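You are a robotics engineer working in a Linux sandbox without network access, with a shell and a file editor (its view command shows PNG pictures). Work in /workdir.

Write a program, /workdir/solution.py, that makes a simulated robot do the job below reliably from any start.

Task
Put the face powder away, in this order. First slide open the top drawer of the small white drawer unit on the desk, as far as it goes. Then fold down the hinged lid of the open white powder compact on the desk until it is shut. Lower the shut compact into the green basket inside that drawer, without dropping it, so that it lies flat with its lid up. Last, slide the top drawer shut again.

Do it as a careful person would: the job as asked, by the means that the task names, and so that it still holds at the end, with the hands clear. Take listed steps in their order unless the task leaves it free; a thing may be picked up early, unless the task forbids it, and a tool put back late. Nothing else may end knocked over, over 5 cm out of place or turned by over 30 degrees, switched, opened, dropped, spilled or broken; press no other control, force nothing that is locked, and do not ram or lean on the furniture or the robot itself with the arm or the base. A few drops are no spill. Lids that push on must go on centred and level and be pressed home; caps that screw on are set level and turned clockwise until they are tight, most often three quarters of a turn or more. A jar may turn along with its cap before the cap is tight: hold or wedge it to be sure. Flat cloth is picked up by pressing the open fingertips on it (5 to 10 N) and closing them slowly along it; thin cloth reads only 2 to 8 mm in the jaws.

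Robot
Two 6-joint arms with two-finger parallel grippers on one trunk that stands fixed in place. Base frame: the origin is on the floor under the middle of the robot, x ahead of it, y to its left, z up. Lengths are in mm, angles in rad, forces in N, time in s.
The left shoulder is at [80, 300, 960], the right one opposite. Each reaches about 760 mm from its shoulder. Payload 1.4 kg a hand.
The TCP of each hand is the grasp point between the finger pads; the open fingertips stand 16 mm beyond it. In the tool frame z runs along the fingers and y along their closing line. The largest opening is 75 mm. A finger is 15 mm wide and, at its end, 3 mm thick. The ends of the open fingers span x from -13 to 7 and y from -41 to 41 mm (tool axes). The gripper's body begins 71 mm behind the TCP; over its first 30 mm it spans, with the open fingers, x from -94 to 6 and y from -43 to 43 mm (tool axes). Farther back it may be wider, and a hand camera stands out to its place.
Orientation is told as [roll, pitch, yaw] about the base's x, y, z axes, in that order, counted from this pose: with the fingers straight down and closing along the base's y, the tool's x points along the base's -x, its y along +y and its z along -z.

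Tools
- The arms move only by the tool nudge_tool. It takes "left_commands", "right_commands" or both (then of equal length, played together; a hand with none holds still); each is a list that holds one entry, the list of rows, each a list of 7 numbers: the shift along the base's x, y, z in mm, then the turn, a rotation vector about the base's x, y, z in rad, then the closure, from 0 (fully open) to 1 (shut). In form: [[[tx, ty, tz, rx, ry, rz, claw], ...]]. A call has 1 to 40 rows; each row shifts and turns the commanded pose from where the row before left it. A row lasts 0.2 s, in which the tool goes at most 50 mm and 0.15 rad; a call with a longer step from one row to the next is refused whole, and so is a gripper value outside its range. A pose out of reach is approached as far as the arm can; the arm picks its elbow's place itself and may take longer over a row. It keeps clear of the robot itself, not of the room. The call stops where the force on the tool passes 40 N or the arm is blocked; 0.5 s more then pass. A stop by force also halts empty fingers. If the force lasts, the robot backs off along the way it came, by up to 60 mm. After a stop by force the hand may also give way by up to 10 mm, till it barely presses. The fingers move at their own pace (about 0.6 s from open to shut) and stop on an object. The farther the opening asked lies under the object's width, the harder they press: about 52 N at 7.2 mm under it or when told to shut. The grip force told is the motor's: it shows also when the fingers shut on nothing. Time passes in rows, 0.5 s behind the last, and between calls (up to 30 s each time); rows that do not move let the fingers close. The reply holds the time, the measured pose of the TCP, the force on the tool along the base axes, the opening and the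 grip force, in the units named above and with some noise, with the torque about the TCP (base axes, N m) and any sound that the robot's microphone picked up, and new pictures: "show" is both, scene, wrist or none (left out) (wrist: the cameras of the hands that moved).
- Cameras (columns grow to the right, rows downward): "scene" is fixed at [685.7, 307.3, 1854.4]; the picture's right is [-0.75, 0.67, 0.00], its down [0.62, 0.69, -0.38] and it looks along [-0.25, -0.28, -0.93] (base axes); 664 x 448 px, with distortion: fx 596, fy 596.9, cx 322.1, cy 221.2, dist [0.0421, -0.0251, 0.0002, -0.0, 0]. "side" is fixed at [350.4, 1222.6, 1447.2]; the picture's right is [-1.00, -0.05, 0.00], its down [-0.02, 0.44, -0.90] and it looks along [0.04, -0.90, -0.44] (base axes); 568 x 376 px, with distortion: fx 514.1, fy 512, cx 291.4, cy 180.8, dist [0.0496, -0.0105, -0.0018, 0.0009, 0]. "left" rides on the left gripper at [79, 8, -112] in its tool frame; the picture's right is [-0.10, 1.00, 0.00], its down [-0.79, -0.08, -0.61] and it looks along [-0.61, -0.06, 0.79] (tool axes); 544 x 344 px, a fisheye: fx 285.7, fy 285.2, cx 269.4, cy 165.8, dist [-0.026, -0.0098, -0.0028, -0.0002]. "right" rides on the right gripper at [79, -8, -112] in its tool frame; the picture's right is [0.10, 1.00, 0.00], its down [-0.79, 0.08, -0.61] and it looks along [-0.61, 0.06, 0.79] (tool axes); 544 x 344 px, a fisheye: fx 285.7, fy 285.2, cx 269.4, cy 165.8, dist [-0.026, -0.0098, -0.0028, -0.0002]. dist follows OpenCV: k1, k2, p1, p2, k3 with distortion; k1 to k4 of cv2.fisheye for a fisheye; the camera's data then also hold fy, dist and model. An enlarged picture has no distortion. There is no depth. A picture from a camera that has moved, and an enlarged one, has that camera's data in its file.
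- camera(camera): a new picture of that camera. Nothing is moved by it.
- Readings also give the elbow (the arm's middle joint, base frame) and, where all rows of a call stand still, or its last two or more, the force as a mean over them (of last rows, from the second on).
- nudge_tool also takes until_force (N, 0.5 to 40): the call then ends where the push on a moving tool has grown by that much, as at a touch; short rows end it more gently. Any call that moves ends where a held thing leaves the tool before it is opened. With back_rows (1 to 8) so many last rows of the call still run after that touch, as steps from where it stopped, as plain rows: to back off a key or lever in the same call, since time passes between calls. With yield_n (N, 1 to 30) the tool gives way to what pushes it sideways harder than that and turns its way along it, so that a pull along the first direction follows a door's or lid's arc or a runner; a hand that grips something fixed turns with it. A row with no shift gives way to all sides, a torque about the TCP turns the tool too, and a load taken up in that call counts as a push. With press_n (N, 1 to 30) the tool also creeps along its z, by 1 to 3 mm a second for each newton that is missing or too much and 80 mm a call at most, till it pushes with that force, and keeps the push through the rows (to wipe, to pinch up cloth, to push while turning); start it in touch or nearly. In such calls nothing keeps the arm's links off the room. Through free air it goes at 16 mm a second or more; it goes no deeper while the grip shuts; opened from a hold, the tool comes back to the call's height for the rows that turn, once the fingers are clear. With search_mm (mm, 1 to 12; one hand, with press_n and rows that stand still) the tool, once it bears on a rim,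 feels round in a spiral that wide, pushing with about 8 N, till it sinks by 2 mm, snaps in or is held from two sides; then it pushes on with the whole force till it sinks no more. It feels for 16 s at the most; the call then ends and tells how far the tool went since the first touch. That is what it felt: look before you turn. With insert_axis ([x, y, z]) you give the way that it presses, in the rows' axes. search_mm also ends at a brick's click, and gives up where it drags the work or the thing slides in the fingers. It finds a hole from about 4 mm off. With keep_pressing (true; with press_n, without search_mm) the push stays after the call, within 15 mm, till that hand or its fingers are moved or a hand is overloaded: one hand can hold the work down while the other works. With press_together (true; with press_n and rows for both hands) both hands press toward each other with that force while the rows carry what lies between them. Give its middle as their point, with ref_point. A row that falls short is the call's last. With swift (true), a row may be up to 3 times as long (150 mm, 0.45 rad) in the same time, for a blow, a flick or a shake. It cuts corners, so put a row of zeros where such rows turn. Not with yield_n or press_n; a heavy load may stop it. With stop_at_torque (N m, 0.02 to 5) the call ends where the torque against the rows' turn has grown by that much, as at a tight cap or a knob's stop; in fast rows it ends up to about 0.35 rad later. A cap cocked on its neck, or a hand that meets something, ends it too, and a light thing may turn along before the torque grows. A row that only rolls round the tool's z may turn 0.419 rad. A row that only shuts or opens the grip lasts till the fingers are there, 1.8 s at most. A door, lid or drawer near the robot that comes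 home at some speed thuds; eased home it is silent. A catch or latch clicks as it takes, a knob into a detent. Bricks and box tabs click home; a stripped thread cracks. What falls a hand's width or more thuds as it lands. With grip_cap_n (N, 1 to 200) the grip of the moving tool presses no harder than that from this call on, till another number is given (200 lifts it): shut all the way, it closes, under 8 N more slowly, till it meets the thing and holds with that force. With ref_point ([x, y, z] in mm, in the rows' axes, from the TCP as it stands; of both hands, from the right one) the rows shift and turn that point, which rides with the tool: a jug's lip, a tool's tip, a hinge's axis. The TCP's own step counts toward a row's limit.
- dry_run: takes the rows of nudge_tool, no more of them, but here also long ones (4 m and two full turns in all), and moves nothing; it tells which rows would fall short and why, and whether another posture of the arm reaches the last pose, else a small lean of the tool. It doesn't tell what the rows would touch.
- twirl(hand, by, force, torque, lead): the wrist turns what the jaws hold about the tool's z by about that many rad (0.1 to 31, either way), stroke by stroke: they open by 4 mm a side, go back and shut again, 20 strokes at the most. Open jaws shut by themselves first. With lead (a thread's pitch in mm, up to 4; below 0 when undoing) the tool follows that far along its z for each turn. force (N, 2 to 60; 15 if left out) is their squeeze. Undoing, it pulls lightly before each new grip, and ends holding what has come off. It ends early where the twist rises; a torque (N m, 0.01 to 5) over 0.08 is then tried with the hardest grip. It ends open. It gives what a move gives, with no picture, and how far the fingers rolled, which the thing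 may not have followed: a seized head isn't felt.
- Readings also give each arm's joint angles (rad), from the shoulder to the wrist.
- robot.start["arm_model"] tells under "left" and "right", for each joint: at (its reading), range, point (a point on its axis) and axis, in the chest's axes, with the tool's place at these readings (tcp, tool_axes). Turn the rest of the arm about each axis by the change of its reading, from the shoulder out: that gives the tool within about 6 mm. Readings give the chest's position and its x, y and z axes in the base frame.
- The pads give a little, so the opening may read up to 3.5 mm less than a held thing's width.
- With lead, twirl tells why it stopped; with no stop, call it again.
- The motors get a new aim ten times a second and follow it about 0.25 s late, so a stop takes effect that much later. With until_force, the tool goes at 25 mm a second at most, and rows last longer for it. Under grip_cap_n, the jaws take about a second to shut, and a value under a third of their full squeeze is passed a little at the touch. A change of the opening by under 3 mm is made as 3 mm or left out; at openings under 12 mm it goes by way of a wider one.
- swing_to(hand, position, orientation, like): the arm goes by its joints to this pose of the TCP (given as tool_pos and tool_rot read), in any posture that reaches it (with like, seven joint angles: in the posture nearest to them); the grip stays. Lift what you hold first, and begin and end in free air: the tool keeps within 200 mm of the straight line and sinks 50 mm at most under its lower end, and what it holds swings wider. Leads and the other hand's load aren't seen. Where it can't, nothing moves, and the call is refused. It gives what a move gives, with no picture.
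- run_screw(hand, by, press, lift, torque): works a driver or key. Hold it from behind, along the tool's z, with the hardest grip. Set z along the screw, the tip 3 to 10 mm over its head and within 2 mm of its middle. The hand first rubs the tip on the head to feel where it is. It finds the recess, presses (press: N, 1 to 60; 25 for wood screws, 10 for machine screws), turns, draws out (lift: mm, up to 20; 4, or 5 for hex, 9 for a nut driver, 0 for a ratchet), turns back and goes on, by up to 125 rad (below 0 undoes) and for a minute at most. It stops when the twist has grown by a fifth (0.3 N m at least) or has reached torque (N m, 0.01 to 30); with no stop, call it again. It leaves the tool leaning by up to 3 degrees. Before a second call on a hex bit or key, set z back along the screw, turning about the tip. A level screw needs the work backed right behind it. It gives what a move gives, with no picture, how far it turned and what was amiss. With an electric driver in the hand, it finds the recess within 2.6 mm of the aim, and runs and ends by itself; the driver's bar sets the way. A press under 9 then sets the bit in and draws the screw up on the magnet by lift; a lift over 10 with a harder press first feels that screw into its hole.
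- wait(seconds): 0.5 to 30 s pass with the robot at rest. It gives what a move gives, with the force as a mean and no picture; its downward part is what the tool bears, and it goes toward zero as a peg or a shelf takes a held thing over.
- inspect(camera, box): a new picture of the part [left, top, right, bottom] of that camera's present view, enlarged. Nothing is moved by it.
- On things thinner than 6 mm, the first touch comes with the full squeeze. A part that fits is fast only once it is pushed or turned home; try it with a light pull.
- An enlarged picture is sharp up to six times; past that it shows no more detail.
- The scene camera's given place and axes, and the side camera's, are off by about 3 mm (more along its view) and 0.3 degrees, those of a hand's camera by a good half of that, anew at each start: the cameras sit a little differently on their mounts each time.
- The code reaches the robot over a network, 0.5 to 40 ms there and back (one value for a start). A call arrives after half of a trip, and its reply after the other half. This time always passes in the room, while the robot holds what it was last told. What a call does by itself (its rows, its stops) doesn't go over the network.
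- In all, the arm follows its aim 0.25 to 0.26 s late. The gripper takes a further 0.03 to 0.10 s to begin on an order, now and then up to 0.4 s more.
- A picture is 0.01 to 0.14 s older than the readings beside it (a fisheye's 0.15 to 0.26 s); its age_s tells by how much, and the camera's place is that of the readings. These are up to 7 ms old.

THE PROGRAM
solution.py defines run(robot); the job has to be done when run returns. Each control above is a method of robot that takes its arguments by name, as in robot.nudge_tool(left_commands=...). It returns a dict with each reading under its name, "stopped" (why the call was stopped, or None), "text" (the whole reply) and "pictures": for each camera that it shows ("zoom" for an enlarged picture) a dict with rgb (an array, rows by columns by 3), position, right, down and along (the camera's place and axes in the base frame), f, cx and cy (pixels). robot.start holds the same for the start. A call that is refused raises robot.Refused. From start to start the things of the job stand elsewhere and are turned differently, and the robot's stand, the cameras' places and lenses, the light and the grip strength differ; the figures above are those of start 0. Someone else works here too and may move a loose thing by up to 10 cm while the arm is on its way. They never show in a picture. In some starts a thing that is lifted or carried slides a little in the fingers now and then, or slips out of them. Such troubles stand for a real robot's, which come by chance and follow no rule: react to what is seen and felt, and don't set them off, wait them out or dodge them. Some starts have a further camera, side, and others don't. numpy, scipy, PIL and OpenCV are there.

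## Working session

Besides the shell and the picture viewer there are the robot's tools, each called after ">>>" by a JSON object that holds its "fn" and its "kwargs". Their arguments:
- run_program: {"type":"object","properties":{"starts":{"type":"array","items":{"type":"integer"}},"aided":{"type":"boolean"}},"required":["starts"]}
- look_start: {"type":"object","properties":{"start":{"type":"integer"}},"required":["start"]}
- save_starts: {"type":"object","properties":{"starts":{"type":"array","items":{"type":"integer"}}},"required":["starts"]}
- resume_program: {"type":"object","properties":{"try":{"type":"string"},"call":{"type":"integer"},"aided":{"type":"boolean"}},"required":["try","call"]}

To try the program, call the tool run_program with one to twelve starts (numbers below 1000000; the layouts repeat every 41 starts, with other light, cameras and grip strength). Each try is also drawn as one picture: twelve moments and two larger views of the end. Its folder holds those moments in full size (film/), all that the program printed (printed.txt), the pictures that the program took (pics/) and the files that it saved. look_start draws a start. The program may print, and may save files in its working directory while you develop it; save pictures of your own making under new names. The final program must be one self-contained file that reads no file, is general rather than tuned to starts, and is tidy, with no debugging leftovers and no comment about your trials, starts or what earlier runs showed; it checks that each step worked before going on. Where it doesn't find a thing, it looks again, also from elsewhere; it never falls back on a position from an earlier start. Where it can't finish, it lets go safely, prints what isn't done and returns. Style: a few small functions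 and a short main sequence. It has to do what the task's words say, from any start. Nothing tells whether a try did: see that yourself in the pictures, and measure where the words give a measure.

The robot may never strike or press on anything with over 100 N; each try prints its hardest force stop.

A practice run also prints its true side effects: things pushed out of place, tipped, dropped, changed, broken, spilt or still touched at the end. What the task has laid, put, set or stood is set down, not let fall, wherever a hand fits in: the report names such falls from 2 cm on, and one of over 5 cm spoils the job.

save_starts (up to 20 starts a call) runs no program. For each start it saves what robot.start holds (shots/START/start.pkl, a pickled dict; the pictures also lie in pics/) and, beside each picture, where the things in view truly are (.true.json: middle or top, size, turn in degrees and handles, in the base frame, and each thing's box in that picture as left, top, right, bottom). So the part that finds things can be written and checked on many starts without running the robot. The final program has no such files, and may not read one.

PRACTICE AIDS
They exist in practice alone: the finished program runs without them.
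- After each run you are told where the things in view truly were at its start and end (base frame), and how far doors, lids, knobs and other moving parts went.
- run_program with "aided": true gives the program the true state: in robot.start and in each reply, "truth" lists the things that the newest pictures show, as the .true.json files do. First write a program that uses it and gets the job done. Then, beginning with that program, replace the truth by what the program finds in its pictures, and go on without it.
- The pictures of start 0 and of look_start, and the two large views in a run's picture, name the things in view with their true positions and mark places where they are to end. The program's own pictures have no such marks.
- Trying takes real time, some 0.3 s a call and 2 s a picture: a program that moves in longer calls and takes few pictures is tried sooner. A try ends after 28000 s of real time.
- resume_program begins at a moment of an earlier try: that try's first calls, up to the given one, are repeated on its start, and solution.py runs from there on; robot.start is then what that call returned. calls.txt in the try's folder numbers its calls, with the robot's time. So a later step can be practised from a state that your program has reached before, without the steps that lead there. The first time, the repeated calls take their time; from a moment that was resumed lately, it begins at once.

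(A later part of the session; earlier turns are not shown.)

>>> {"fn": "run_program", "kwargs": {"starts": [19,26,20,7,41,42,43,44], "aided": true}}

```text
start 19: the program ran to its end; ended at 243 s after 151 calls; force stops 1, the hardest at 40 N; side effects: none; picture: runs/017_start19/film.png
truly, at the start (base frame, mm): face drawer middle [886.0, -249.0, 939.0], slid to 0.0 (shut 0.0, open 320.0); setting powder compact lid middle [463.0, 196.0, 758.0], turned to 100.0 degrees (shut 0.0, open 125.0); setting powder compact middle [483.0, 227.0, 724.0], turned 147.0 degrees; green basket middle [793.0, -214.0, 948.0], turned -35.0 degrees; bronze-cased brown lipstick middle [518.0, 63.0, 739.0], turned 136.0 degrees; rose lip tint middle [593.0, 97.0, 751.0], turned -140.0 degrees; nude liquid lipstick middle [523.0, 45.0, 755.0], turned 162.0 degrees; champagne-cased red lipstick middle [642.0, -140.0, 772.0], turned -144.0 degrees; bronze-cased brown lipstick cap middle [497.0, 41.0, 739.0], turned 136.0 degrees; champagne-cased red lipstick cap middle [665.0, -169.0, 771.0], turned -144.0 degrees; lilac-cased currant lipstick middle [641.0, -142.0, 752.0], turned -136.0 degrees; brick red lip lacquer middle [586.0, 74.0, 749.0], turned -137.0 degrees; pale pink lip gloss middle [616.0, 94.0, 759.0], turned -141.0 degrees; berry lip gloss middle [608.0, 99.0, 739.0], turned -142.0 degrees; navy-cased mocha lipstick cap middle [551.0, -57.0, 740.0], turned -152.0 degrees; clear lip gloss middle [649.0, 131.0, 752.0], turned -138.0 degrees
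truly, at the end (base frame, mm): face drawer middle [886.0, -249.0, 939.0], slid to 0.0 (shut 0.0, open 320.0); setting powder compact lid middle [803.0, -213.0, 932.0], turned to -0.0 degrees (shut 0.0, open 125.0); setting powder compact middle [803.0, -213.0, 926.0], turned -126.0 degrees; green basket middle [793.0, -214.0, 948.0], turned -35.0 degrees; mulberry lip cream middle [722.0, 11.0, 783.0], turned -138.0 degrees; gold-cased chestnut lipstick middle [685.0, -21.0, 757.0], turned -138.0 degrees; mauve-cased crimson lipstick middle [650.0, -72.0, 758.0], turned -137.0 degrees; lip balm tube cap middle [620.0, 39.0, 763.0], turned -142.0 degrees; black-cased berry liquid lipstick middle [682.0, -73.0, 756.0], turned -139.0 degrees; coral lip gloss middle [718.0, -33.0, 757.0], turned -141.0 degrees; rust lip liner cap middle [599.0, -12.0, 754.0], turned -111.0 degrees; gold-capped cinnamon lipstick middle [710.0, 5.0, 757.0], turned -141.0 degrees; lip drawer middle [659.0, -23.0, 747.0], slid to 320.0 (shut 0.0, open 320.0); clear-capped dusky pink lipstick cap middle [594.0, 6.0, 758.0], turned -117.0 degrees; pale pink lip gloss cap middle [633.0, 74.0, 759.0], turned -141.0 degrees; gold-cased chestnut lipstick cap middle [712.0, -52.0, 757.0], turned -138.0 degrees
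truly, parts that move: face drawer slides from 0 (shut) to 320 (open) mm: 0 at the start, 0 to 320 on the way, 0 at the end; setting powder compact lid turns from 0 (shut) to 125 (open) degrees: 100 at the start, -0 to 100 on the way, -0 at the end; clear-capped coral lipstick bullet slides from -1 (shut) to 34 (open) mm: 33 at the start, 33 to 33 on the way, 33 at the end; clear-capped coral lipstick sleeve turns from 0 (shut) to 810 (open) degrees: 810 at the start, 810 to 810 on the way, 810 at the end; clear-capped dusky pink lipstick sleeve turns from 0 (shut) to 540 (open) degrees: 270 at the start, 270 to 270 on the way, 270 at the end; clear-capped dusky pink lipstick bullet slides from -1 (shut) to 23 (open) mm: 11 at the start, 11 to 11 on the way, 11 at the end; lip drawer slides from 0 (shut) to 320 (open) mm: 320 at the start, 320 to 320 on the way, 320 at the end; green eyeshadow palette lid turns from 0 (shut) to 125 (open) degrees: -0 at the start, -0 to -0 on the way, -0 at the end

start 26: the program ran to its end; ended at 248 s after 155 calls; force stops 1, the hardest at 40 N; side effects: none; picture: runs/017_start26/film.png
truly, at the start (base frame, mm): face drawer middle [886.0, -320.0, 939.0], slid to 0.0 (shut 0.0, open 320.0); setting powder compact lid middle [417.0, 325.0, 758.0], turned to 100.0 degrees (shut 0.0, open 125.0); setting powder compact middle [453.0, 314.0, 724.0], turned 73.0 degrees; green basket middle [777.0, -261.0, 948.0], turned -45.0 degrees; pink-cased rose lipstick cap middle [505.0, -85.0, 760.0], turned -141.0 degrees; navy-cased mocha lipstick cap middle [551.0, -128.0, 740.0], turned -152.0 degrees; champagne-cased red lipstick middle [642.0, -210.0, 772.0], turned -144.0 degrees; navy-cased mocha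 lipstick middle [536.0, -98.0, 740.0], turned -152.0 degrees; clear-capped coral lipstick cap middle [623.0, -172.0, 756.0], turned 49.0 degrees; pink-cased rose lipstick middle [485.0, -60.0, 752.0], turned -141.0 degrees; clear-capped coral lipstick bullet middle [623.0, -172.0, 757.0], slid to 33.0 (shut -1.0, open 34.0); lilac-cased currant lipstick middle [641.0, -212.0, 752.0], turned -136.0 degrees; clear-capped coral lipstick sleeve middle [637.0, -184.0, 759.0], turned to 810.0 degrees (shut 0.0, open 810.0); champagne-cased red lipstick cap middle [665.0, -240.0, 771.0], turned -144.0 degrees; clear-capped coral lipstick middle [650.0, -195.0, 761.0], turned 49.0 degrees; nude liquid lipstick cap middle [519.0, -39.0, 755.0], turned 162.0 degrees
truly, at the end (base frame, mm): face drawer middle [886.0, -320.0, 939.0], slid to -0.0 (shut 0.0, open 320.0); setting powder compact lid middle [776.0, -245.0, 932.0], turned to -0.0 degrees (shut 0.0, open 125.0); setting powder compact middle [776.0, -245.0, 926.0], turned -44.0 degrees; green basket middle [777.0, -261.0, 948.0], turned -45.0 degrees; mulberry lip cream middle [722.0, -60.0, 783.0], turned -138.0 degrees; gold-cased chestnut lipstick middle [685.0, -91.0, 757.0], turned -138.0 degrees; coral lip gloss middle [718.0, -103.0, 757.0], turned -141.0 degrees; mauve-cased crimson lipstick middle [650.0, -143.0, 758.0], turned -137.0 degrees; black-cased berry liquid lipstick middle [682.0, -144.0, 756.0], turned -139.0 degrees; lip balm tube cap middle [620.0, -32.0, 763.0], turned -142.0 degrees; gold-capped cinnamon lipstick middle [710.0, -65.0, 757.0], turned -141.0 degrees; mulberry lip cream cap middle [735.0, -75.0, 778.0], turned -138.0 degrees; gold-cased chestnut lipstick cap middle [712.0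, -122.0, 757.0], turned -138.0 degrees; lip drawer middle [659.0, -94.0, 747.0], slid to 320.0 (shut 0.0, open 320.0); pale pink lip gloss cap middle [633.0, 3.0, 759.0], turned -141.0 degrees; rust lip liner cap middle [599.0, -83.0, 754.0], turned -111.0 degrees
truly, parts that move: face drawer slides from 0 (shut) to 320 (open) mm: 0 at the start, 0 to 320 on the way, -0 at the end; setting powder compact lid turns from 0 (shut) to 125 (open) degrees: 100 at the start, -0 to 100 on the way, -0 at the end; clear-capped coral lipstick bullet slides from -1 (shut) to 34 (open) mm: 33 at the start, 33 to 33 on the way, 33 at the end; clear-capped coral lipstick sleeve turns from 0 (shut) to 810 (open) degrees: 810 at the start, 810 to 810 on the way, 810 at the end; clear-capped dusky pink lipstick bullet slides from -1 (shut) to 23 (open) mm: 11 at the start, 11 to 11 on the way, 11 at the end; clear-capped dusky pink lipstick sleeve turns from 0 (shut) to 540 (open) degrees: 270 at the start, 270 to 270 on the way, 270 at the end; green eyeshadow palette lid turns from 0 (shut) to 125 (open) degrees: -0 at the start, -0 to -0 on the way, -0 at the end; lip drawer slides from 0 (shut) to 320 (open) mm: 320 at the start, 320 to 320 on the way, 320 at the end

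start 20: the program ran to its end; ended at 250 s after 152 calls; force stops 0; side effects: none; picture: runs/017_start20/film.png
truly, at the start (base frame, mm): face drawer middle [850.0, -285.0, 939.0], slid to 0.0 (shut 0.0, open 320.0); setting powder compact lid middle [385.0, 201.0, 758.0], turned to 100.0 degrees (shut 0.0, open 125.0); setting powder compact middle [421.0, 192.0, 724.0], turned 76.0 degrees; green basket middle [812.0, -188.0, 948.0], turned -71.0 degrees; champagne-cased red lipstick middle [607.0, -175.0, 772.0], turned -144.0 degrees; lilac-cased currant lipstick middle [605.0, -177.0, 752.0], turned -136.0 degrees; champagne-cased red lipstick cap middle [629.0, -204.0, 771.0], turned -144.0 degrees; navy-cased mocha lipstick cap middle [516.0, -92.0, 740.0], turned -152.0 degrees; clear-capped coral lipstick cap middle [588.0, -137.0, 756.0], turned 49.0 degrees; clear-capped coral lipstick bullet middle [587.0, -136.0, 757.0], slid to 33.0 (shut -1.0, open 34.0); clear-capped coral lipstick sleeve middle [602.0, -149.0, 759.0], turned to 810.0 degrees (shut 0.0, open 810.0); lilac-cased currant lipstick cap middle [631.0, -204.0, 752.0], turned -136.0 degrees; clear-capped coral lipstick middle [615.0, -160.0, 761.0], turned 49.0 degrees; pink-cased rose lipstick cap middle [469.0, -49.0, 760.0], turned -141.0 degrees; navy-cased mocha lipstick middle [500.0, -63.0, 740.0], turned -152.0 degrees; copper lip gloss cap middle [620.0, -170.0, 738.0], turned -138.0 degrees
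truly, at the end (base frame, mm): face drawer middle [850.0, -285.0, 939.0], slid to -0.0 (shut 0.0, open 320.0); setting powder compact lid middle [807.0, -202.0, 932.0], turned to -0.0 degrees (shut 0.0, open 125.0); setting powder compact middle [807.0, -202.0, 926.0], turned -145.0 degrees; green basket middle [810.0, -189.0, 948.0], turned -73.0 degrees; mulberry lip cream middle [686.0, -25.0, 783.0], turned -138.0 degrees; gold-cased chestnut lipstick middle [649.0, -56.0, 757.0], turned -138.0 degrees; mauve-cased crimson lipstick middle [615.0, -108.0, 758.0], turned -137.0 degrees; lip balm tube cap middle [585.0, 4.0, 763.0], turned -142.0 degrees; black-cased berry liquid lipstick middle [647.0, -109.0, 756.0], turned -139.0 degrees; coral lip gloss middle [683.0, -68.0, 757.0], turned -141.0 degrees; gold-capped cinnamon lipstick middle [675.0, -30.0, 757.0], turned -141.0 degrees; lip drawer middle [624.0, -58.0, 747.0], slid to 320.0 (shut 0.0, open 320.0); rust lip liner cap middle [564.0, -47.0, 754.0], turned -111.0 degrees; gold-cased chestnut lipstick cap middle [677.0, -87.0, 757.0], turned -138.0 degrees; clear-capped dusky pink lipstick cap middle [558.0, -30.0, 758.0], turned -117.0 degrees; pale pink lip gloss cap middle [597.0, 38.0, 759.0], turned -141.0 degrees
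truly, parts that move: face drawer slides from 0 (shut) to 320 (open) mm: 0 at the start, 0 to 320 on the way, -0 at the end; setting powder compact lid turns from 0 (shut) to 125 (open) degrees: 100 at the start, -0 to 100 on the way, -0 at the end; clear-capped coral lipstick bullet slides from -1 (shut) to 34 (open) mm: 33 at the start, 33 to 33 on the way, 33 at the end; clear-capped coral lipstick sleeve turns from 0 (shut) to 810 (open) degrees: 810 at the start, 810 to 810 on the way, 810 at the end; clear-capped dusky pink lipstick sleeve turns from 0 (shut) to 540 (open) degrees: 270 at the start, 270 to 270 on the way, 270 at the end; clear-capped dusky pink lipstick bullet slides from -1 (shut) to 23 (open) mm: 11 at the start, 11 to 11 on the way, 11 at the end; lip drawer slides from 0 (shut) to 320 (open) mm: 320 at the start, 320 to 320 on the way, 320 at the end; blush compact lid turns from 0 (shut) to 125 (open) degrees: -0 at the start, -0 to -0 on the way, -0 at the end

start 7: the program ran to its end; ended at 113 s after 57 calls; force stops 0; side effects: none; picture: runs/017_start7/film.png
truly, at the start (base frame, mm): face drawer middle [886.0, -249.0, 939.0], slid to 0.0 (shut 0.0, open 320.0); setting powder compact lid middle [548.0, 213.0, 758.0], turned to 100.0 degrees (shut 0.0, open 125.0); setting powder compact middle [565.0, 245.0, 724.0], turned 152.0 degrees; green basket middle [856.0, -168.0, 948.0], turned -147.0 degrees; bronze-cased brown lipstick middle [518.0, 63.0, 739.0], turned 136.0 degrees; rose lip tint middle [593.0, 97.0, 751.0], turned -140.0 degrees; nude liquid lipstick middle [523.0, 45.0, 755.0], turned 162.0 degrees; champagne-cased red lipstick middle [642.0, -140.0, 772.0], turned -144.0 degrees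; bronze-cased brown lipstick cap middle [497.0, 41.0, 739.0], turned 136.0 degrees; brick red lip lacquer middle [586.0, 74.0, 749.0], turned -137.0 degrees; champagne-cased red lipstick cap middle [665.0, -169.0, 771.0], turned -144.0 degrees; lilac-cased currant lipstick middle [641.0, -142.0, 752.0], turned -136.0 degrees; pale pink lip gloss middle [616.0, 94.0, 759.0], turned -141.0 degrees; berry lip gloss middle [608.0, 99.0, 739.0], turned -142.0 degrees; navy-cased mocha lipstick cap middle [551.0, -57.0, 740.0], turned -152.0 degrees; clear lip gloss middle [649.0, 131.0, 752.0], turned -138.0 degrees
truly, at the end (base frame, mm): face drawer middle [659.0, -23.0, 939.0], slid to 320.0 (shut 0.0, open 320.0); setting powder compact lid middle [548.0, 213.0, 758.0], turned to 100.0 degrees (shut 0.0, open 125.0); setting powder compact middle [565.0, 245.0, 724.0], turned 152.0 degrees; green basket middle [629.0, 58.0, 948.0], turned -147.0 degrees; pink-cased rose lipstick middle [485.0, 11.0, 752.0], turned -141.0 degrees; pink-cased rose lipstick cap middle [505.0, -14.0, 760.0], turned -141.0 degrees; bronze-cased brown lipstick cap middle [497.0, 41.0, 739.0], turned 136.0 degrees; nude liquid lipstick cap middle [519.0, 32.0, 755.0], turned 162.0 degrees; nude liquid lipstick middle [523.0, 45.0, 755.0], turned 162.0 degrees; bronze-cased brown lipstick middle [518.0, 63.0, 739.0], turned 136.0 degrees; cream-cased nude lipstick middle [527.0, 21.0, 739.0], turned 138.0 degrees; nudes basket middle [540.0, 0.0, 756.0], turned -134.0 degrees; navy-cased mocha lipstick middle [536.0, -27.0, 740.0], turned -152.0 degrees; rust lip liner middle [562.0, 2.0, 753.0], turned -111.0 degrees; clear-capped dusky pink lipstick middle [562.0, 21.0, 755.0], turned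 -117.0 degrees; clear-capped taupe lipstick middle [552.0, 48.0, 739.0], turned -135.0 degrees
truly, parts that move: face drawer slides from 0 (shut) to 320 (open) mm: 0 at the start, 0 to 320 on the way, 320 at the end; setting powder compact lid turns from 0 (shut) to 125 (open) degrees: 100 at the start, 100 to 100 on the way, 100 at the end; clear-capped coral lipstick bullet slides from -1 (shut) to 34 (open) mm: 33 at the start, 33 to 33 on the way, 33 at the end; clear-capped coral lipstick sleeve turns from 0 (shut) to 810 (open) degrees: 810 at the start, 810 to 810 on the way, 810 at the end; clear-capped dusky pink lipstick sleeve turns from 0 (shut) to 540 (open) degrees: 270 at the start, 270 to 270 on the way, 270 at the end; lip drawer slides from 0 (shut) to 320 (open) mm: 320 at the start, 320 to 320 on the way, 320 at the end; clear-capped dusky pink lipstick bullet slides from -1 (shut) to 23 (open) mm: 11 at the start, 11 to 11 on the way, 11 at the end; green eyeshadow palette lid turns from 0 (shut) to 125 (open) degrees: -0 at the start, -0 to -0 on the way, -0 at the end
Not done: shut the compact, lay it in the basket, shut the drawer (the compact was not found)

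start 41: the program ran to its end; ended at 230 s after 145 calls; force stops 1, the hardest at 40 N; side effects: none; picture: runs/017_start41/film.png
truly, at the start (base frame, mm): face drawer middle [815.0, -249.0, 939.0], slid to 0.0 (shut 0.0, open 320.0); setting powder compact lid middle [400.0, 401.0, 758.0], turned to 100.0 degrees (shut 0.0, open 125.0); setting powder compact middle [366.0, 386.0, 724.0], turned -66.0 degrees; green basket middle [757.0, -213.0, 948.0], turned -45.0 degrees; champagne-cased red lipstick cap middle [594.0, -169.0, 771.0], turned -144.0 degrees; champagne-cased red lipstick middle [571.0, -140.0, 772.0], turned -144.0 degrees; rose lip tint middle [523.0, 97.0, 751.0], turned -140.0 degrees; lilac-cased currant lipstick middle [570.0, -142.0, 752.0], turned -136.0 degrees; lilac-cased currant lipstick cap middle [596.0, -168.0, 752.0], turned -136.0 degrees; clear lip gloss middle [579.0, 131.0, 752.0], turned -138.0 degrees; pale pink lip gloss middle [546.0, 94.0, 759.0], turned -141.0 degrees; mini lip gloss middle [518.0, 87.0, 738.0], turned -136.0 degrees; clear-capped coral lipstick middle [580.0, -125.0, 761.0], turned 49.0 degrees; clear-capped coral lipstick sleeve middle [567.0, -114.0, 759.0], turned to 810.0 degrees (shut 0.0, open 810.0); yellow lip oil middle [564.0, 98.0, 755.0], turned -145.0 degrees; white basket middle [629.0, 361.0, 748.0], turned -132.0 degrees
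truly, at the end (base frame, mm): face drawer middle [815.0, -249.0, 939.0], slid to -0.0 (shut 0.0, open 320.0); setting powder compact lid middle [741.0, -215.0, 932.0], turned to -0.0 degrees (shut 0.0, open 125.0); setting powder compact middle [741.0, -215.0, 926.0], turned -131.0 degrees; green basket middle [755.0, -216.0, 948.0], turned -45.0 degrees; mulberry lip cream middle [651.0, 11.0, 783.0], turned -138.0 degrees; gold-cased chestnut lipstick middle [614.0, -21.0, 757.0], turned -138.0 degrees; coral lip gloss middle [647.0, -33.0, 757.0], turned -141.0 degrees; gold-capped cinnamon lipstick middle [639.0, 5.0, 757.0], turned -141.0 degrees; lip balm tube cap middle [550.0, 39.0, 763.0], turned -142.0 degrees; mauve-cased crimson lipstick middle [579.0, -72.0, 758.0], turned -137.0 degrees; black-cased berry liquid lipstick middle [612.0, -73.0, 756.0], turned -139.0 degrees; mulberry lip cream cap middle [664.0, -4.0, 778.0], turned -138.0 degrees; gold-cased chestnut lipstick cap middle [641.0, -52.0, 757.0], turned -138.0 degrees; pale pink lip gloss cap middle [562.0, 74.0, 759.0], turned -141.0 degrees; lip drawer middle [589.0, -23.0, 747.0], slid to 320.0 (shut 0.0, open 320.0); rust lip liner cap middle [529.0, -12.0, 754.0], turned -111.0 degrees
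truly, parts that move: face drawer slides from 0 (shut) to 320 (open) mm: 0 at the start, 0 to 320 on the way, -0 at the end; setting powder compact lid turns from 0 (shut) to 125 (open) degrees: 100 at the start, -0 to 100 on the way, -0 at the end; clear-capped coral lipstick sleeve turns from 0 (shut) to 810 (open) degrees: 810 at the start, 810 to 810 on the way, 810 at the end; clear-capped coral lipstick bullet slides from -1 (shut) to 34 (open) mm: 33 at the start, 33 to 33 on the way, 33 at the end; clear-capped dusky pink lipstick bullet slides from -1 (shut) to 23 (open) mm: 11 at the start, 11 to 11 on the way, 11 at the end; clear-capped dusky pink lipstick sleeve turns from 0 (shut) to 540 (open) degrees: 270 at the start, 270 to 270 on the way, 270 at the end; lip drawer slides from 0 (shut) to 320 (open) mm: 320 at the start, 320 to 320 on the way, 320 at the end; green eyeshadow palette lid turns from 0 (shut) to 125 (open) degrees: -0 at the start, -0 to -0 on the way, -0 at the end

start 42: the program ran to its end; ended at 246 s after 157 calls; force stops 0; side effects: none; picture: runs/017_start42/film.png
truly, at the start (base frame, mm): face drawer middle [850.0, -285.0, 939.0], slid to 0.0 (shut 0.0, open 320.0); setting powder compact lid middle [471.0, 257.0, 758.0], turned to 100.0 degrees (shut 0.0, open 125.0); setting powder compact middle [436.0, 267.0, 724.0], turned -106.0 degrees; green basket middle [839.0, -214.0, 948.0], turned 137.0 degrees; champagne-cased red lipstick middle [607.0, -175.0, 772.0], turned -144.0 degrees; lilac-cased currant lipstick middle [605.0, -177.0, 752.0], turned -136.0 degrees; champagne-cased red lipstick cap middle [629.0, -204.0, 771.0], turned -144.0 degrees; navy-cased mocha lipstick cap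 middle [516.0, -92.0, 740.0], turned -152.0 degrees; clear-capped coral lipstick cap middle [588.0, -137.0, 756.0], turned 49.0 degrees; clear-capped coral lipstick bullet middle [587.0, -136.0, 757.0], slid to 33.0 (shut -1.0, open 34.0); clear-capped coral lipstick sleeve middle [602.0, -149.0, 759.0], turned to 810.0 degrees (shut 0.0, open 810.0); lilac-cased currant lipstick cap middle [631.0, -204.0, 752.0], turned -136.0 degrees; clear-capped coral lipstick middle [615.0, -160.0, 761.0], turned 49.0 degrees; pink-cased rose lipstick cap middle [469.0, -49.0, 760.0], turned -141.0 degrees; navy-cased mocha lipstick middle [500.0, -63.0, 740.0], turned -152.0 degrees; copper lip gloss cap middle [620.0, -170.0, 738.0], turned -138.0 degrees
truly, at the end (base frame, mm): face drawer middle [850.0, -285.0, 939.0], slid to -0.0 (shut 0.0, open 320.0); setting powder compact lid middle [836.0, -201.0, 932.0], turned to -0.0 degrees (shut 0.0, open 125.0); setting powder compact middle [836.0, -201.0, 926.0], turned 7.0 degrees; green basket middle [823.0, -201.0, 948.0], turned 133.0 degrees; mulberry lip cream middle [686.0, -25.0, 783.0], turned -138.0 degrees; gold-cased chestnut lipstick middle [649.0, -56.0, 757.0], turned -138.0 degrees; mauve-cased crimson lipstick middle [615.0, -108.0, 758.0], turned -137.0 degrees; black-cased berry liquid lipstick middle [647.0, -109.0, 756.0], turned -139.0 degrees; coral lip gloss middle [683.0, -68.0, 757.0], turned -141.0 degrees; gold-capped cinnamon lipstick middle [675.0, -30.0, 757.0], turned -141.0 degrees; lip balm tube cap middle [585.0, 4.0, 763.0], turned -142.0 degrees; mulberry lip cream cap middle [699.0, -39.0, 778.0], turned -138.0 degrees; gold-cased chestnut lipstick cap middle [677.0, -87.0, 757.0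], turned -138.0 degrees; lip drawer middle [624.0, -58.0, 747.0], slid to 320.0 (shut 0.0, open 320.0); pale pink lip gloss cap middle [597.0, 38.0, 759.0], turned -141.0 degrees; black-cased brown lip cream middle [695.0, -20.0, 757.0], turned -134.0 degrees
truly, parts that move: face drawer slides from 0 (shut) to 320 (open) mm: 0 at the start, 0 to 320 on the way, -0 at the end; setting powder compact lid turns from 0 (shut) to 125 (open) degrees: 100 at the start, -0 to 100.1 on the way, -0 at the end; clear-capped coral lipstick bullet slides from -1 (shut) to 34 (open) mm: 33 at the start, 33 to 33 on the way, 33 at the end; clear-capped coral lipstick sleeve turns from 0 (shut) to 810 (open) degrees: 810 at the start, 810 to 810 on the way, 810 at the end; clear-capped dusky pink lipstick sleeve turns from 0 (shut) to 540 (open) degrees: 270 at the start, 270 to 270 on the way, 270 at the end; clear-capped dusky pink lipstick bullet slides from -1 (shut) to 23 (open) mm: 11 at the start, 11 to 11 on the way, 11 at the end; lip drawer slides from 0 (shut) to 320 (open) mm: 320 at the start, 320 to 320 on the way, 320 at the end; foundation pump slides from 0 (shut) to 5 (open) mm: -0 at the start, -0 to -0 on the way, -0 at the end

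start 43: the program ran to its end; ended at 234 s after 149 calls; force stops 0; side effects: none; picture: runs/017_start43/film.png
truly, at the start (base frame, mm): face drawer middle [850.0, -285.0, 939.0], slid to 0.0 (shut 0.0, open 320.0); setting powder compact lid middle [450.0, 132.0, 758.0], turned to 100.0 degrees (shut 0.0, open 125.0); setting powder compact middle [414.0, 127.0, 724.0], turned -82.0 degrees; green basket middle [815.0, -198.0, 948.0], turned -48.0 degrees; champagne-cased red lipstick middle [607.0, -175.0, 772.0], turned -144.0 degrees; champagne-cased red lipstick cap middle [629.0, -204.0, 771.0], turned -144.0 degrees; lilac-cased currant lipstick middle [605.0, -177.0, 752.0], turned -136.0 degrees; navy-cased mocha lipstick cap middle [516.0, -92.0, 740.0], turned -152.0 degrees; clear-capped coral lipstick cap middle [588.0, -137.0, 756.0], turned 49.0 degrees; clear-capped coral lipstick bullet middle [587.0, -136.0, 757.0], slid to 33.0 (shut -1.0, open 34.0); clear-capped coral lipstick sleeve middle [602.0, -149.0, 759.0], turned to 810.0 degrees (shut 0.0, open 810.0); lilac-cased currant lipstick cap middle [631.0, -204.0, 752.0], turned -136.0 degrees; clear-capped coral lipstick middle [615.0, -160.0, 761.0], turned 49.0 degrees; pink-cased rose lipstick cap middle [469.0, -49.0, 760.0], turned -141.0 degrees; copper lip gloss middle [606.0, -154.0, 738.0], turned -138.0 degrees; navy-cased mocha lipstick middle [500.0, -63.0, 740.0], turned -152.0 degrees
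truly, at the end (base frame, mm): face drawer middle [850.0, -285.0, 939.0], slid to -0.0 (shut 0.0, open 320.0); setting powder compact lid middle [825.0, -195.0, 932.0], turned to -0.0 degrees (shut 0.0, open 125.0); setting powder compact middle [825.0, -195.0, 926.0], turned -137.0 degrees; green basket middle [816.0, -204.0, 948.0], turned -48.0 degrees; mulberry lip cream middle [686.0, -25.0, 783.0], turned -138.0 degrees; gold-cased chestnut lipstick middle [649.0, -56.0, 757.0], turned -138.0 degrees; lip balm tube cap middle [585.0, 4.0, 763.0], turned -142.0 degrees; mauve-cased crimson lipstick middle [615.0, -108.0, 758.0], turned -137.0 degrees; coral lip gloss middle [683.0, -68.0, 757.0], turned -141.0 degrees; gold-capped cinnamon lipstick middle [675.0, -30.0, 757.0], turned -141.0 degrees; black-cased berry liquid lipstick middle [647.0, -109.0, 756.0], turned -139.0 degrees; pale pink lip gloss cap middle [597.0, 38.0, 759.0], turned -141.0 degrees; mulberry lip cream cap middle [699.0, -39.0, 778.0], turned -138.0 degrees; lip drawer middle [624.0, -58.0, 747.0], slid to 320.0 (shut 0.0, open 320.0); gold-cased chestnut lipstick cap middle [677.0, -87.0, 757.0], turned -138.0 degrees; rust lip liner cap middle [564.0, -47.0, 754.0], turned -111.0 degrees
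truly, parts that move: face drawer slides from 0 (shut) to 320 (open) mm: 0 at the start, 0 to 320 on the way, -0 at the end; setting powder compact lid turns from 0 (shut) to 125 (open) degrees: 100 at the start, 0 to 100 on the way, -0 at the end; clear-capped coral lipstick bullet slides from -1 (shut) to 34 (open) mm: 33 at the start, 33 to 33 on the way, 33 at the end; clear-capped coral lipstick sleeve turns from 0 (shut) to 810 (open) degrees: 810 at the start, 810 to 810 on the way, 810 at the end; clear-capped dusky pink lipstick sleeve turns from 0 (shut) to 540 (open) degrees: 270 at the start, 270 to 270 on the way, 270 at the end; clear-capped dusky pink lipstick bullet slides from -1 (shut) to 23 (open) mm: 11 at the start, 11 to 11 on the way, 11 at the end; lip drawer slides from 0 (shut) to 320 (open) mm: 320 at the start, 320 to 320 on the way, 320 at the end; green eyeshadow palette lid turns from 0 (shut) to 125 (open) degrees: -0 at the start, -0 to -0 on the way, -0 at the end

start 44: the program ran to its end; ended at 261 s after 163 calls; force stops 0; side effects: none; picture: runs/017_start44/film.png
truly, at the start (base frame, mm): face drawer middle [815.0, -320.0, 939.0], slid to 0.0 (shut 0.0, open 320.0); setting powder compact lid middle [395.0, 313.0, 758.0], turned to 100.0 degrees (shut 0.0, open 125.0); setting powder compact middle [428.0, 332.0, 724.0], turned 120.0 degrees; green basket middle [713.0, -268.0, 948.0], turned -45.0 degrees; champagne-cased red lipstick middle [571.0, -210.0, 772.0], turned -144.0 degrees; lilac-cased currant lipstick middle [570.0, -212.0, 752.0], turned -136.0 degrees; champagne-cased red lipstick cap middle [594.0, -240.0, 771.0], turned -144.0 degrees; clear-capped coral lipstick cap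 middle [552.0, -172.0, 756.0], turned 49.0 degrees; clear-capped coral lipstick bullet middle [552.0, -172.0, 757.0], slid to 33.0 (shut -1.0, open 34.0); navy-cased mocha lipstick cap middle [480.0, -128.0, 740.0], turned -152.0 degrees; clear-capped coral lipstick sleeve middle [567.0, -184.0, 759.0], turned to 810.0 degrees (shut 0.0, open 810.0); clear-capped coral lipstick middle [580.0, -195.0, 761.0], turned 49.0 degrees; lilac-cased currant lipstick cap middle [596.0, -239.0, 752.0], turned -136.0 degrees; pink-cased rose lipstick cap middle [434.0, -85.0, 760.0], turned -141.0 degrees; navy-cased mocha lipstick middle [465.0, -98.0, 740.0], turned -152.0 degrees; red liquid lipstick middle [590.0, -181.0, 754.0], turned -137.0 degrees
truly, at the end (base frame, mm): face drawer middle [815.0, -320.0, 939.0], slid to -0.0 (shut 0.0, open 320.0); setting powder compact lid middle [718.0, -268.0, 932.0], turned to -0.0 degrees (shut 0.0, open 125.0); setting powder compact middle [718.0, -268.0, 926.0], turned -138.0 degrees; green basket middle [713.0, -268.0, 948.0], turned -45.0 degrees; mulberry lip cream middle [651.0, -60.0, 783.0], turned -138.0 degrees; gold-cased chestnut lipstick middle [614.0, -91.0, 757.0], turned -138.0 degrees; lip balm tube cap middle [550.0, -32.0, 763.0], turned -142.0 degrees; mauve-cased crimson lipstick middle [579.0, -143.0, 758.0], turned -137.0 degrees; coral lip gloss middle [647.0, -103.0, 757.0], turned -141.0 degrees; black-cased berry liquid lipstick middle [612.0, -144.0, 756.0], turned -139.0 degrees; gold-capped cinnamon lipstick middle [639.0, -65.0, 757.0], turned -141.0 degrees; pale pink lip gloss cap middle [562.0, 3.0, 759.0], turned -141.0 degrees; lip drawer middle [589.0, -94.0, 747.0], slid to 320.0 (shut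 0.0, open 320.0); rust lip liner cap middle [529.0, -83.0, 754.0], turned -111.0 degrees; clear-capped dusky pink lipstick cap middle [523.0, -65.0, 758.0], turned -117.0 degrees; gold-cased chestnut lipstick cap middle [641.0, -122.0, 757.0], turned -138.0 degrees
truly, parts that move: face drawer slides from 0 (shut) to 320 (open) mm: 0 at the start, 0 to 320 on the way, -0 at the end; setting powder compact lid turns from 0 (shut) to 125 (open) degrees: 100 at the start, -0 to 100 on the way, -0 at the end; clear-capped coral lipstick bullet slides from -1 (shut) to 34 (open) mm: 33 at the start, 33 to 33 on the way, 33 at the end; clear-capped coral lipstick sleeve turns from 0 (shut) to 810 (open) degrees: 810 at the start, 810 to 810 on the way, 810 at the end; clear-capped dusky pink lipstick sleeve turns from 0 (shut) to 540 (open) degrees: 270 at the start, 270 to 270 on the way, 270 at the end; clear-capped dusky pink lipstick bullet slides from -1 (shut) to 23 (open) mm: 11 at the start, 11 to 11 on the way, 11 at the end; lip drawer slides from 0 (shut) to 320 (open) mm: 320 at the start, 320 to 320 on the way, 320 at the end; green eyeshadow palette lid turns from 0 (shut) to 125 (open) degrees: -0 at the start, -0 to -0 on the way, -0 at the end
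```

```bash
cd /workdir; cat runs/017_start7/trace.txt | cut -c1-200 | tail -60; python3 dev/sm.py 017
```

```text
      = fit UNIT [726,-92,958] y133 L-0 tilt[-2.1  0.5] s0.80 e964
  7 open_drawer/take_handle t12 d[47,-49,-6] p[701,-63,960] F[-3,-2,0] g50  
  8 open_drawer/take_handle t14 d[29,-33,-2] p[728,-96,958] F[-7,-4,3] g50  
  9 take_handle/grip t15 d[0,0,0] p[729,-96,956] F[-4,-2,2] g8  
 10 take_handle/grip t16 d[0,0,0] p[729,-96,956] F[-6,-1,2] g8  
 11 open_drawer/slide t18 d[-41,44,-1] p[700,-65,957] F[17,3,-1] g8  
 12 open_drawer/slide t20 d[-41,44,1] p[662,-28,957] F[11,0,0] g8  
 13 open_drawer/slide t22 d[-43,41,0] p[622,12,957] F[9,0,1] g8  
 14 open_drawer/slide t24 d[-43,42,0] p[581,52,957] F[13,2,-1] g8  
 15 open_drawer/slide t26 d[-43,42,0] p[538,94,958] F[4,-5,2] g8  
 16 open_drawer/slide t28 d[-4,3,0] p[535,97,957] F[5,-5,2] g8  
 17 open_drawer/slide t30 d[-4,4,0] p[531,101,958] F[4,-6,2] g8  
 18 open_drawer/slide t33 d[-3,4,0] p[529,103,957] F[5,-7,3] g8  
 19 open_drawer/slide t35 d[-4,3,0] p[526,106,958] F[6,-5,2] g8  
 20 open_drawer/slide t37 d[-4,4,0] p[523,109,958] F[5,-6,2] g8  
 21 open_drawer/slide t39 d[-4,3,0] p[519,113,958] F[5,-4,2] g8  
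 22 open_drawer/slide t41 d[-4,3,0] p[515,117,958] F[5,-7,1] g8  
 23 open_drawer/slide t43 d[-3,4,0] p[513,119,958] F[5,-5,2] g8  
 24 open_drawer/slide t45 d[-4,4,0] p[509,122,958] F[4,-8,3] g8  
 25 open_drawer/slide t48 d[-4,3,0] p[506,125,958] F[5,-6,2] g8  
 26 open_drawer/slide t50 d[-4,3,0] p[503,129,958] F[5,-6,1] g8  
 27 open_drawer/slide t52 d[-3,4,0] p[500,131,958] F[6,-5,2] g8  
 28 open_drawer/slide t54 d[-4,3,0] p[497,134,958] F[5,-6,2] g8  
 29 open_drawer/slide t56 d[-3,4,0] p[497,135,958] F[0,-12,4] g8  
 30 open_drawer/slide t58 d[-3,4,0] p[496,136,958] F[4,-13,3] g8  
 31 open_drawer/slide t60 d[-4,3,0] p[496,136,958] F[6,-8,2] g8  
 32 open_drawer/slide t63 d[-3,4,0] p[496,136,958] F[7,-10,3] g8  
 33 open_drawer/slide t65 d[-4,4,0] p[496,136,959] F[10,-8,1] g8  
 34 open_drawer/slide t67 d[-3,4,0] p[495,137,959] F[8,-12,2] g8  
 35 open_drawer/slide t69 d[-4,3,0] p[495,137,959] F[10,-10,3] g8  
 36 open_drawer/slide t71 d[44,-44,0] p[499,133,958] F[3,4,0] g8  
 37 open_drawer/slide t72 d[0,0,0] p[496,136,953] F[0,2,0] g50  
 38 open_drawer t74 d[-36,35,5] p[458,174,960] F[-1,-5,2] g50  
 39 open_drawer t76 d[2,-2,108] p[459,173,1067] F[-7,-11,-6] g50  
 40 open_drawer t80 d[-139,-533,-33] p[319,-359,1030] F[2,-2,2] g50  
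 41 look_at/travel t83 d[303,-428,124] p[591,54,1130] F[-4,2,-3] g75  
 42 find_basket/look_at t84 d[0,0,0] p[591,54,1130] F[-6,3,-4] g75   D320 C[565,245,724] y62 t0 L100 B[629,58] y-147
      = search BASKET [613,56,935] y31 L0 tilt[-3.  -6.5] s0.86 e1228
 43 look_at/travel t87 d[-146,181,-201] p[448,234,924] F[9,1,1] g75  
 44 find_compact/look_at t88 d[0,0,0] p[448,235,924] F[4,0,0] g75   D320 C[565,245,724] y62 t0 L100 B[629,58] y-147
      = search COMPACT [388,473,724] y-111 L2 tilt[ 5.5 -0.1] s0.96 e163
 45 look_at/travel t91 d[-46,-36,5] p[402,202,930] F[5,2,1] g75  
 46 find_compact/look_at t91 d[0,0,0] p[402,202,930] F[4,0,0] g75   D320 C[565,245,724] y62 t0 L100 B[629,58] y-147
      = search COMPACT [370,461,721] y-117 L2 tilt[ 3.9 -0.4] s0.96 e174
 47 look_at/travel t95 d[139,147,-1] p[538,342,934] F[-9,-2,-2] g75  
 48 find_compact/look_at t95 d[0,0,0] p[539,343,934] F[-6,-2,-2] g75   D320 C[565,245,724] y62 t0 L100 B[629,58] y-147
      = search COMPACT [433,571,724] y-98 L0 tilt[4.4 2. ] s0.97 e178
 49 look_at/travel t99 d[-117,32,-5] p[424,377,924] F[0,-2,0] g75  
 50 find_compact/look_at t100 d[0,0,0] p[424,377,924] F[2,1,-1] g75   D320 C[565,245,724] y62 t0 L100 B[629,58] y-147
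      = search COMPACT [280,577,725] y-90 L0 tilt[4.5 2.3] s0.96 e159
 51 look_at/travel t103 d[91,-160,12] p[512,218,938] F[-6,1,-1] g75  
 52 find_compact/look_at t104 d[0,0,0] p[512,218,938] F[-5,0,0] g75   D320 C[565,245,724] y62 t0 L100 B[629,58] y-147
      = search COMPACT [597,306,748] y60 L129 tilt[-17.7   4.5] s0.76 e184
 53 look_at/travel t107 d[-50,49,0] p[467,266,935] F[7,0,-1] g75  
 54 look_at/travel t108 d[-85,-176,-6] p[378,90,933] F[-6,3,-1] g75  
 55 find_compact/look_at t109 d[0,0,0] p[377,89,933] F[-3,2,0] g75   D320 C[565,245,724] y62 t0 L100 B[629,58] y-147
      = search COMPACT [231,39,725] y134 L39 tilt[ 2.3 -1.1] s0.99 e204
 56 look_at/travel t112 d[-112,-95,-27] p[269,-5,910] F[1,-1,1] g75  
 57 find_compact/look_at t113 d[0,0,0] p[269,-5,910] F[0,0,2] g75   D320 C[565,245,724] y62 t0 L100 B[629,58] y-147
      = search COMPACT [218,38,719] y137 L-1 tilt[ 8.5 -4.3] s0.56 e53
== 017_start7 Not done: shut the compact, lay it in the basket, shut the drawer (the compact was not found)
  pinches 0 presses 0 picks 0 looks 7 minscore 9
  B[-227, 226, 0] between 6 open_drawer/find_handle and 42 find_basket/look_at | sB[613,56,935]y31 s0.86 e1228
== 017_start19 
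  pinches 1 presses 1 picks 1 looks 4 minscore 0.86
  B[-226, 227, 0] between 6 open_drawer/find_handle and 43 find_basket/look_at | sB[555,0,939]y145 s0.88 e951 | fB[562,2,926]y139 s0.80 e823 | fB[564,8,931]y144 s0.64 e134 | fB[565,9,932]y146 s0.91 e417 | !113 lay_down/lower !left hand out of reach, approached as far as the arm can: row 1 (row  | sC[574,1,926]y143L2 s0.89 e368 | !147 shut_drawer/slide !heard: thud  | !148 shut_drawer/slide !stopped in row 8 (right hand): the force on the tool passed its limit
== 017_start20 
  pinches 1 presses 1 picks 1 looks 5 minscore 0.95
  B[-226, 226, 0] between 6 open_drawer/find_handle and 42 find_basket/look_at | sB[579,26,947]y110 s0.89 e1426 | fB[599,21,957]y115 s0.58 e202 | fB[604,17,967]y120 s0.61 e172 | fB[584,33,936]y109 s0.80 e225 | !115 lay_down/lower !left hand out of reach, approached as far as the arm can: row 1 (row  | sC[582,13,936]y125L8 s0.87 e339
== 017_start26 
  pinches 1 presses 1 picks 1 looks 5 minscore 0.81
  B[-226, 226, 0] between 6 open_drawer/find_handle and 40 find_basket/look_at | sB[547,-24,911]y131 s0.88 e1114 | !84 press_lid !stopped in row 2 (left hand): the force on the tool passed its limit  | fB[556,-24,922]y134 s0.51 e37 | fB[535,-14,921]y133 s0.80 e157 | fB[0,0,0]y0 s0.00 e0 | sC[530,-13,933]y43L-25 s0.74 e175 | sC[583,-35,936]y-138L-12 s0.76 e195 | !151 shut_drawer/slide !heard: thud 
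== 017_start41 
  pinches 1 presses 1 picks 1 looks 4 minscore 0.91
  B[-226, 226, 0] between 6 open_drawer/find_handle and 39 find_basket/look_at | sB[523,14,926]y134 s0.92 e1294 | !78 press_lid !stopped in row 2 (left hand): the force on the tool passed its limit  | fB[528,14,924]y134 s0.97 e1765 | fB[528,14,924]y134 s0.97 e1711 | fB[528,14,924]y134 s0.96 e1106 | sC[515,8,925]y138L-2 s0.93 e414 | !140 shut_drawer/slide !heard: thud 
== 017_start42 
  pinches 1 presses 1 picks 1 looks 5 minscore 0.2
  B[-227, 227, 0] between 6 open_drawer/find_handle and 39 find_basket/look_at | sB[615,8,929]y142 s0.95 e1833 | fB[612,15,922]y140 s0.85 e509 | fB[612,15,922]y140 s0.85 e497 | fB[612,15,922]y140 s0.85 e497 | B[-15, 12, -4] between 116 lay_down/hover and 133 lies_in_basket/look_at | sC[623,27,926]y11L-15 s0.83 e276
== 017_start43 
  pinches 1 presses 1 picks 1 looks 5 minscore 0.86
  B[-227, 226, 0] between 6 open_drawer/find_handle and 41 find_basket/look_at | sB[588,19,931]y137 s0.92 e1567 | fB[590,33,919]y135 s0.74 e247 | fB[590,35,919]y136 s0.90 e453 | fB[588,33,919]y135 s0.92 e378 | sC[603,25,914]y136L-1 s0.90 e373 | !145 shut_drawer/slide !heard: thud 
== 017_start44 
  pinches 1 presses 2 picks 1 looks 6 minscore 0.34
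  B[-226, 226, 0] between 6 open_drawer/find_handle and 38 find_basket/look_at | sB[474,-39,927]y133 s0.84 e714 | fB[488,-48,930]y134 s0.54 e54 | fB[485,-45,927]y133 s0.85 e273 | fB[484,-39,926]y134 s0.96 e340 | sC[493,-55,927]y130L-0 s0.90 e364
```

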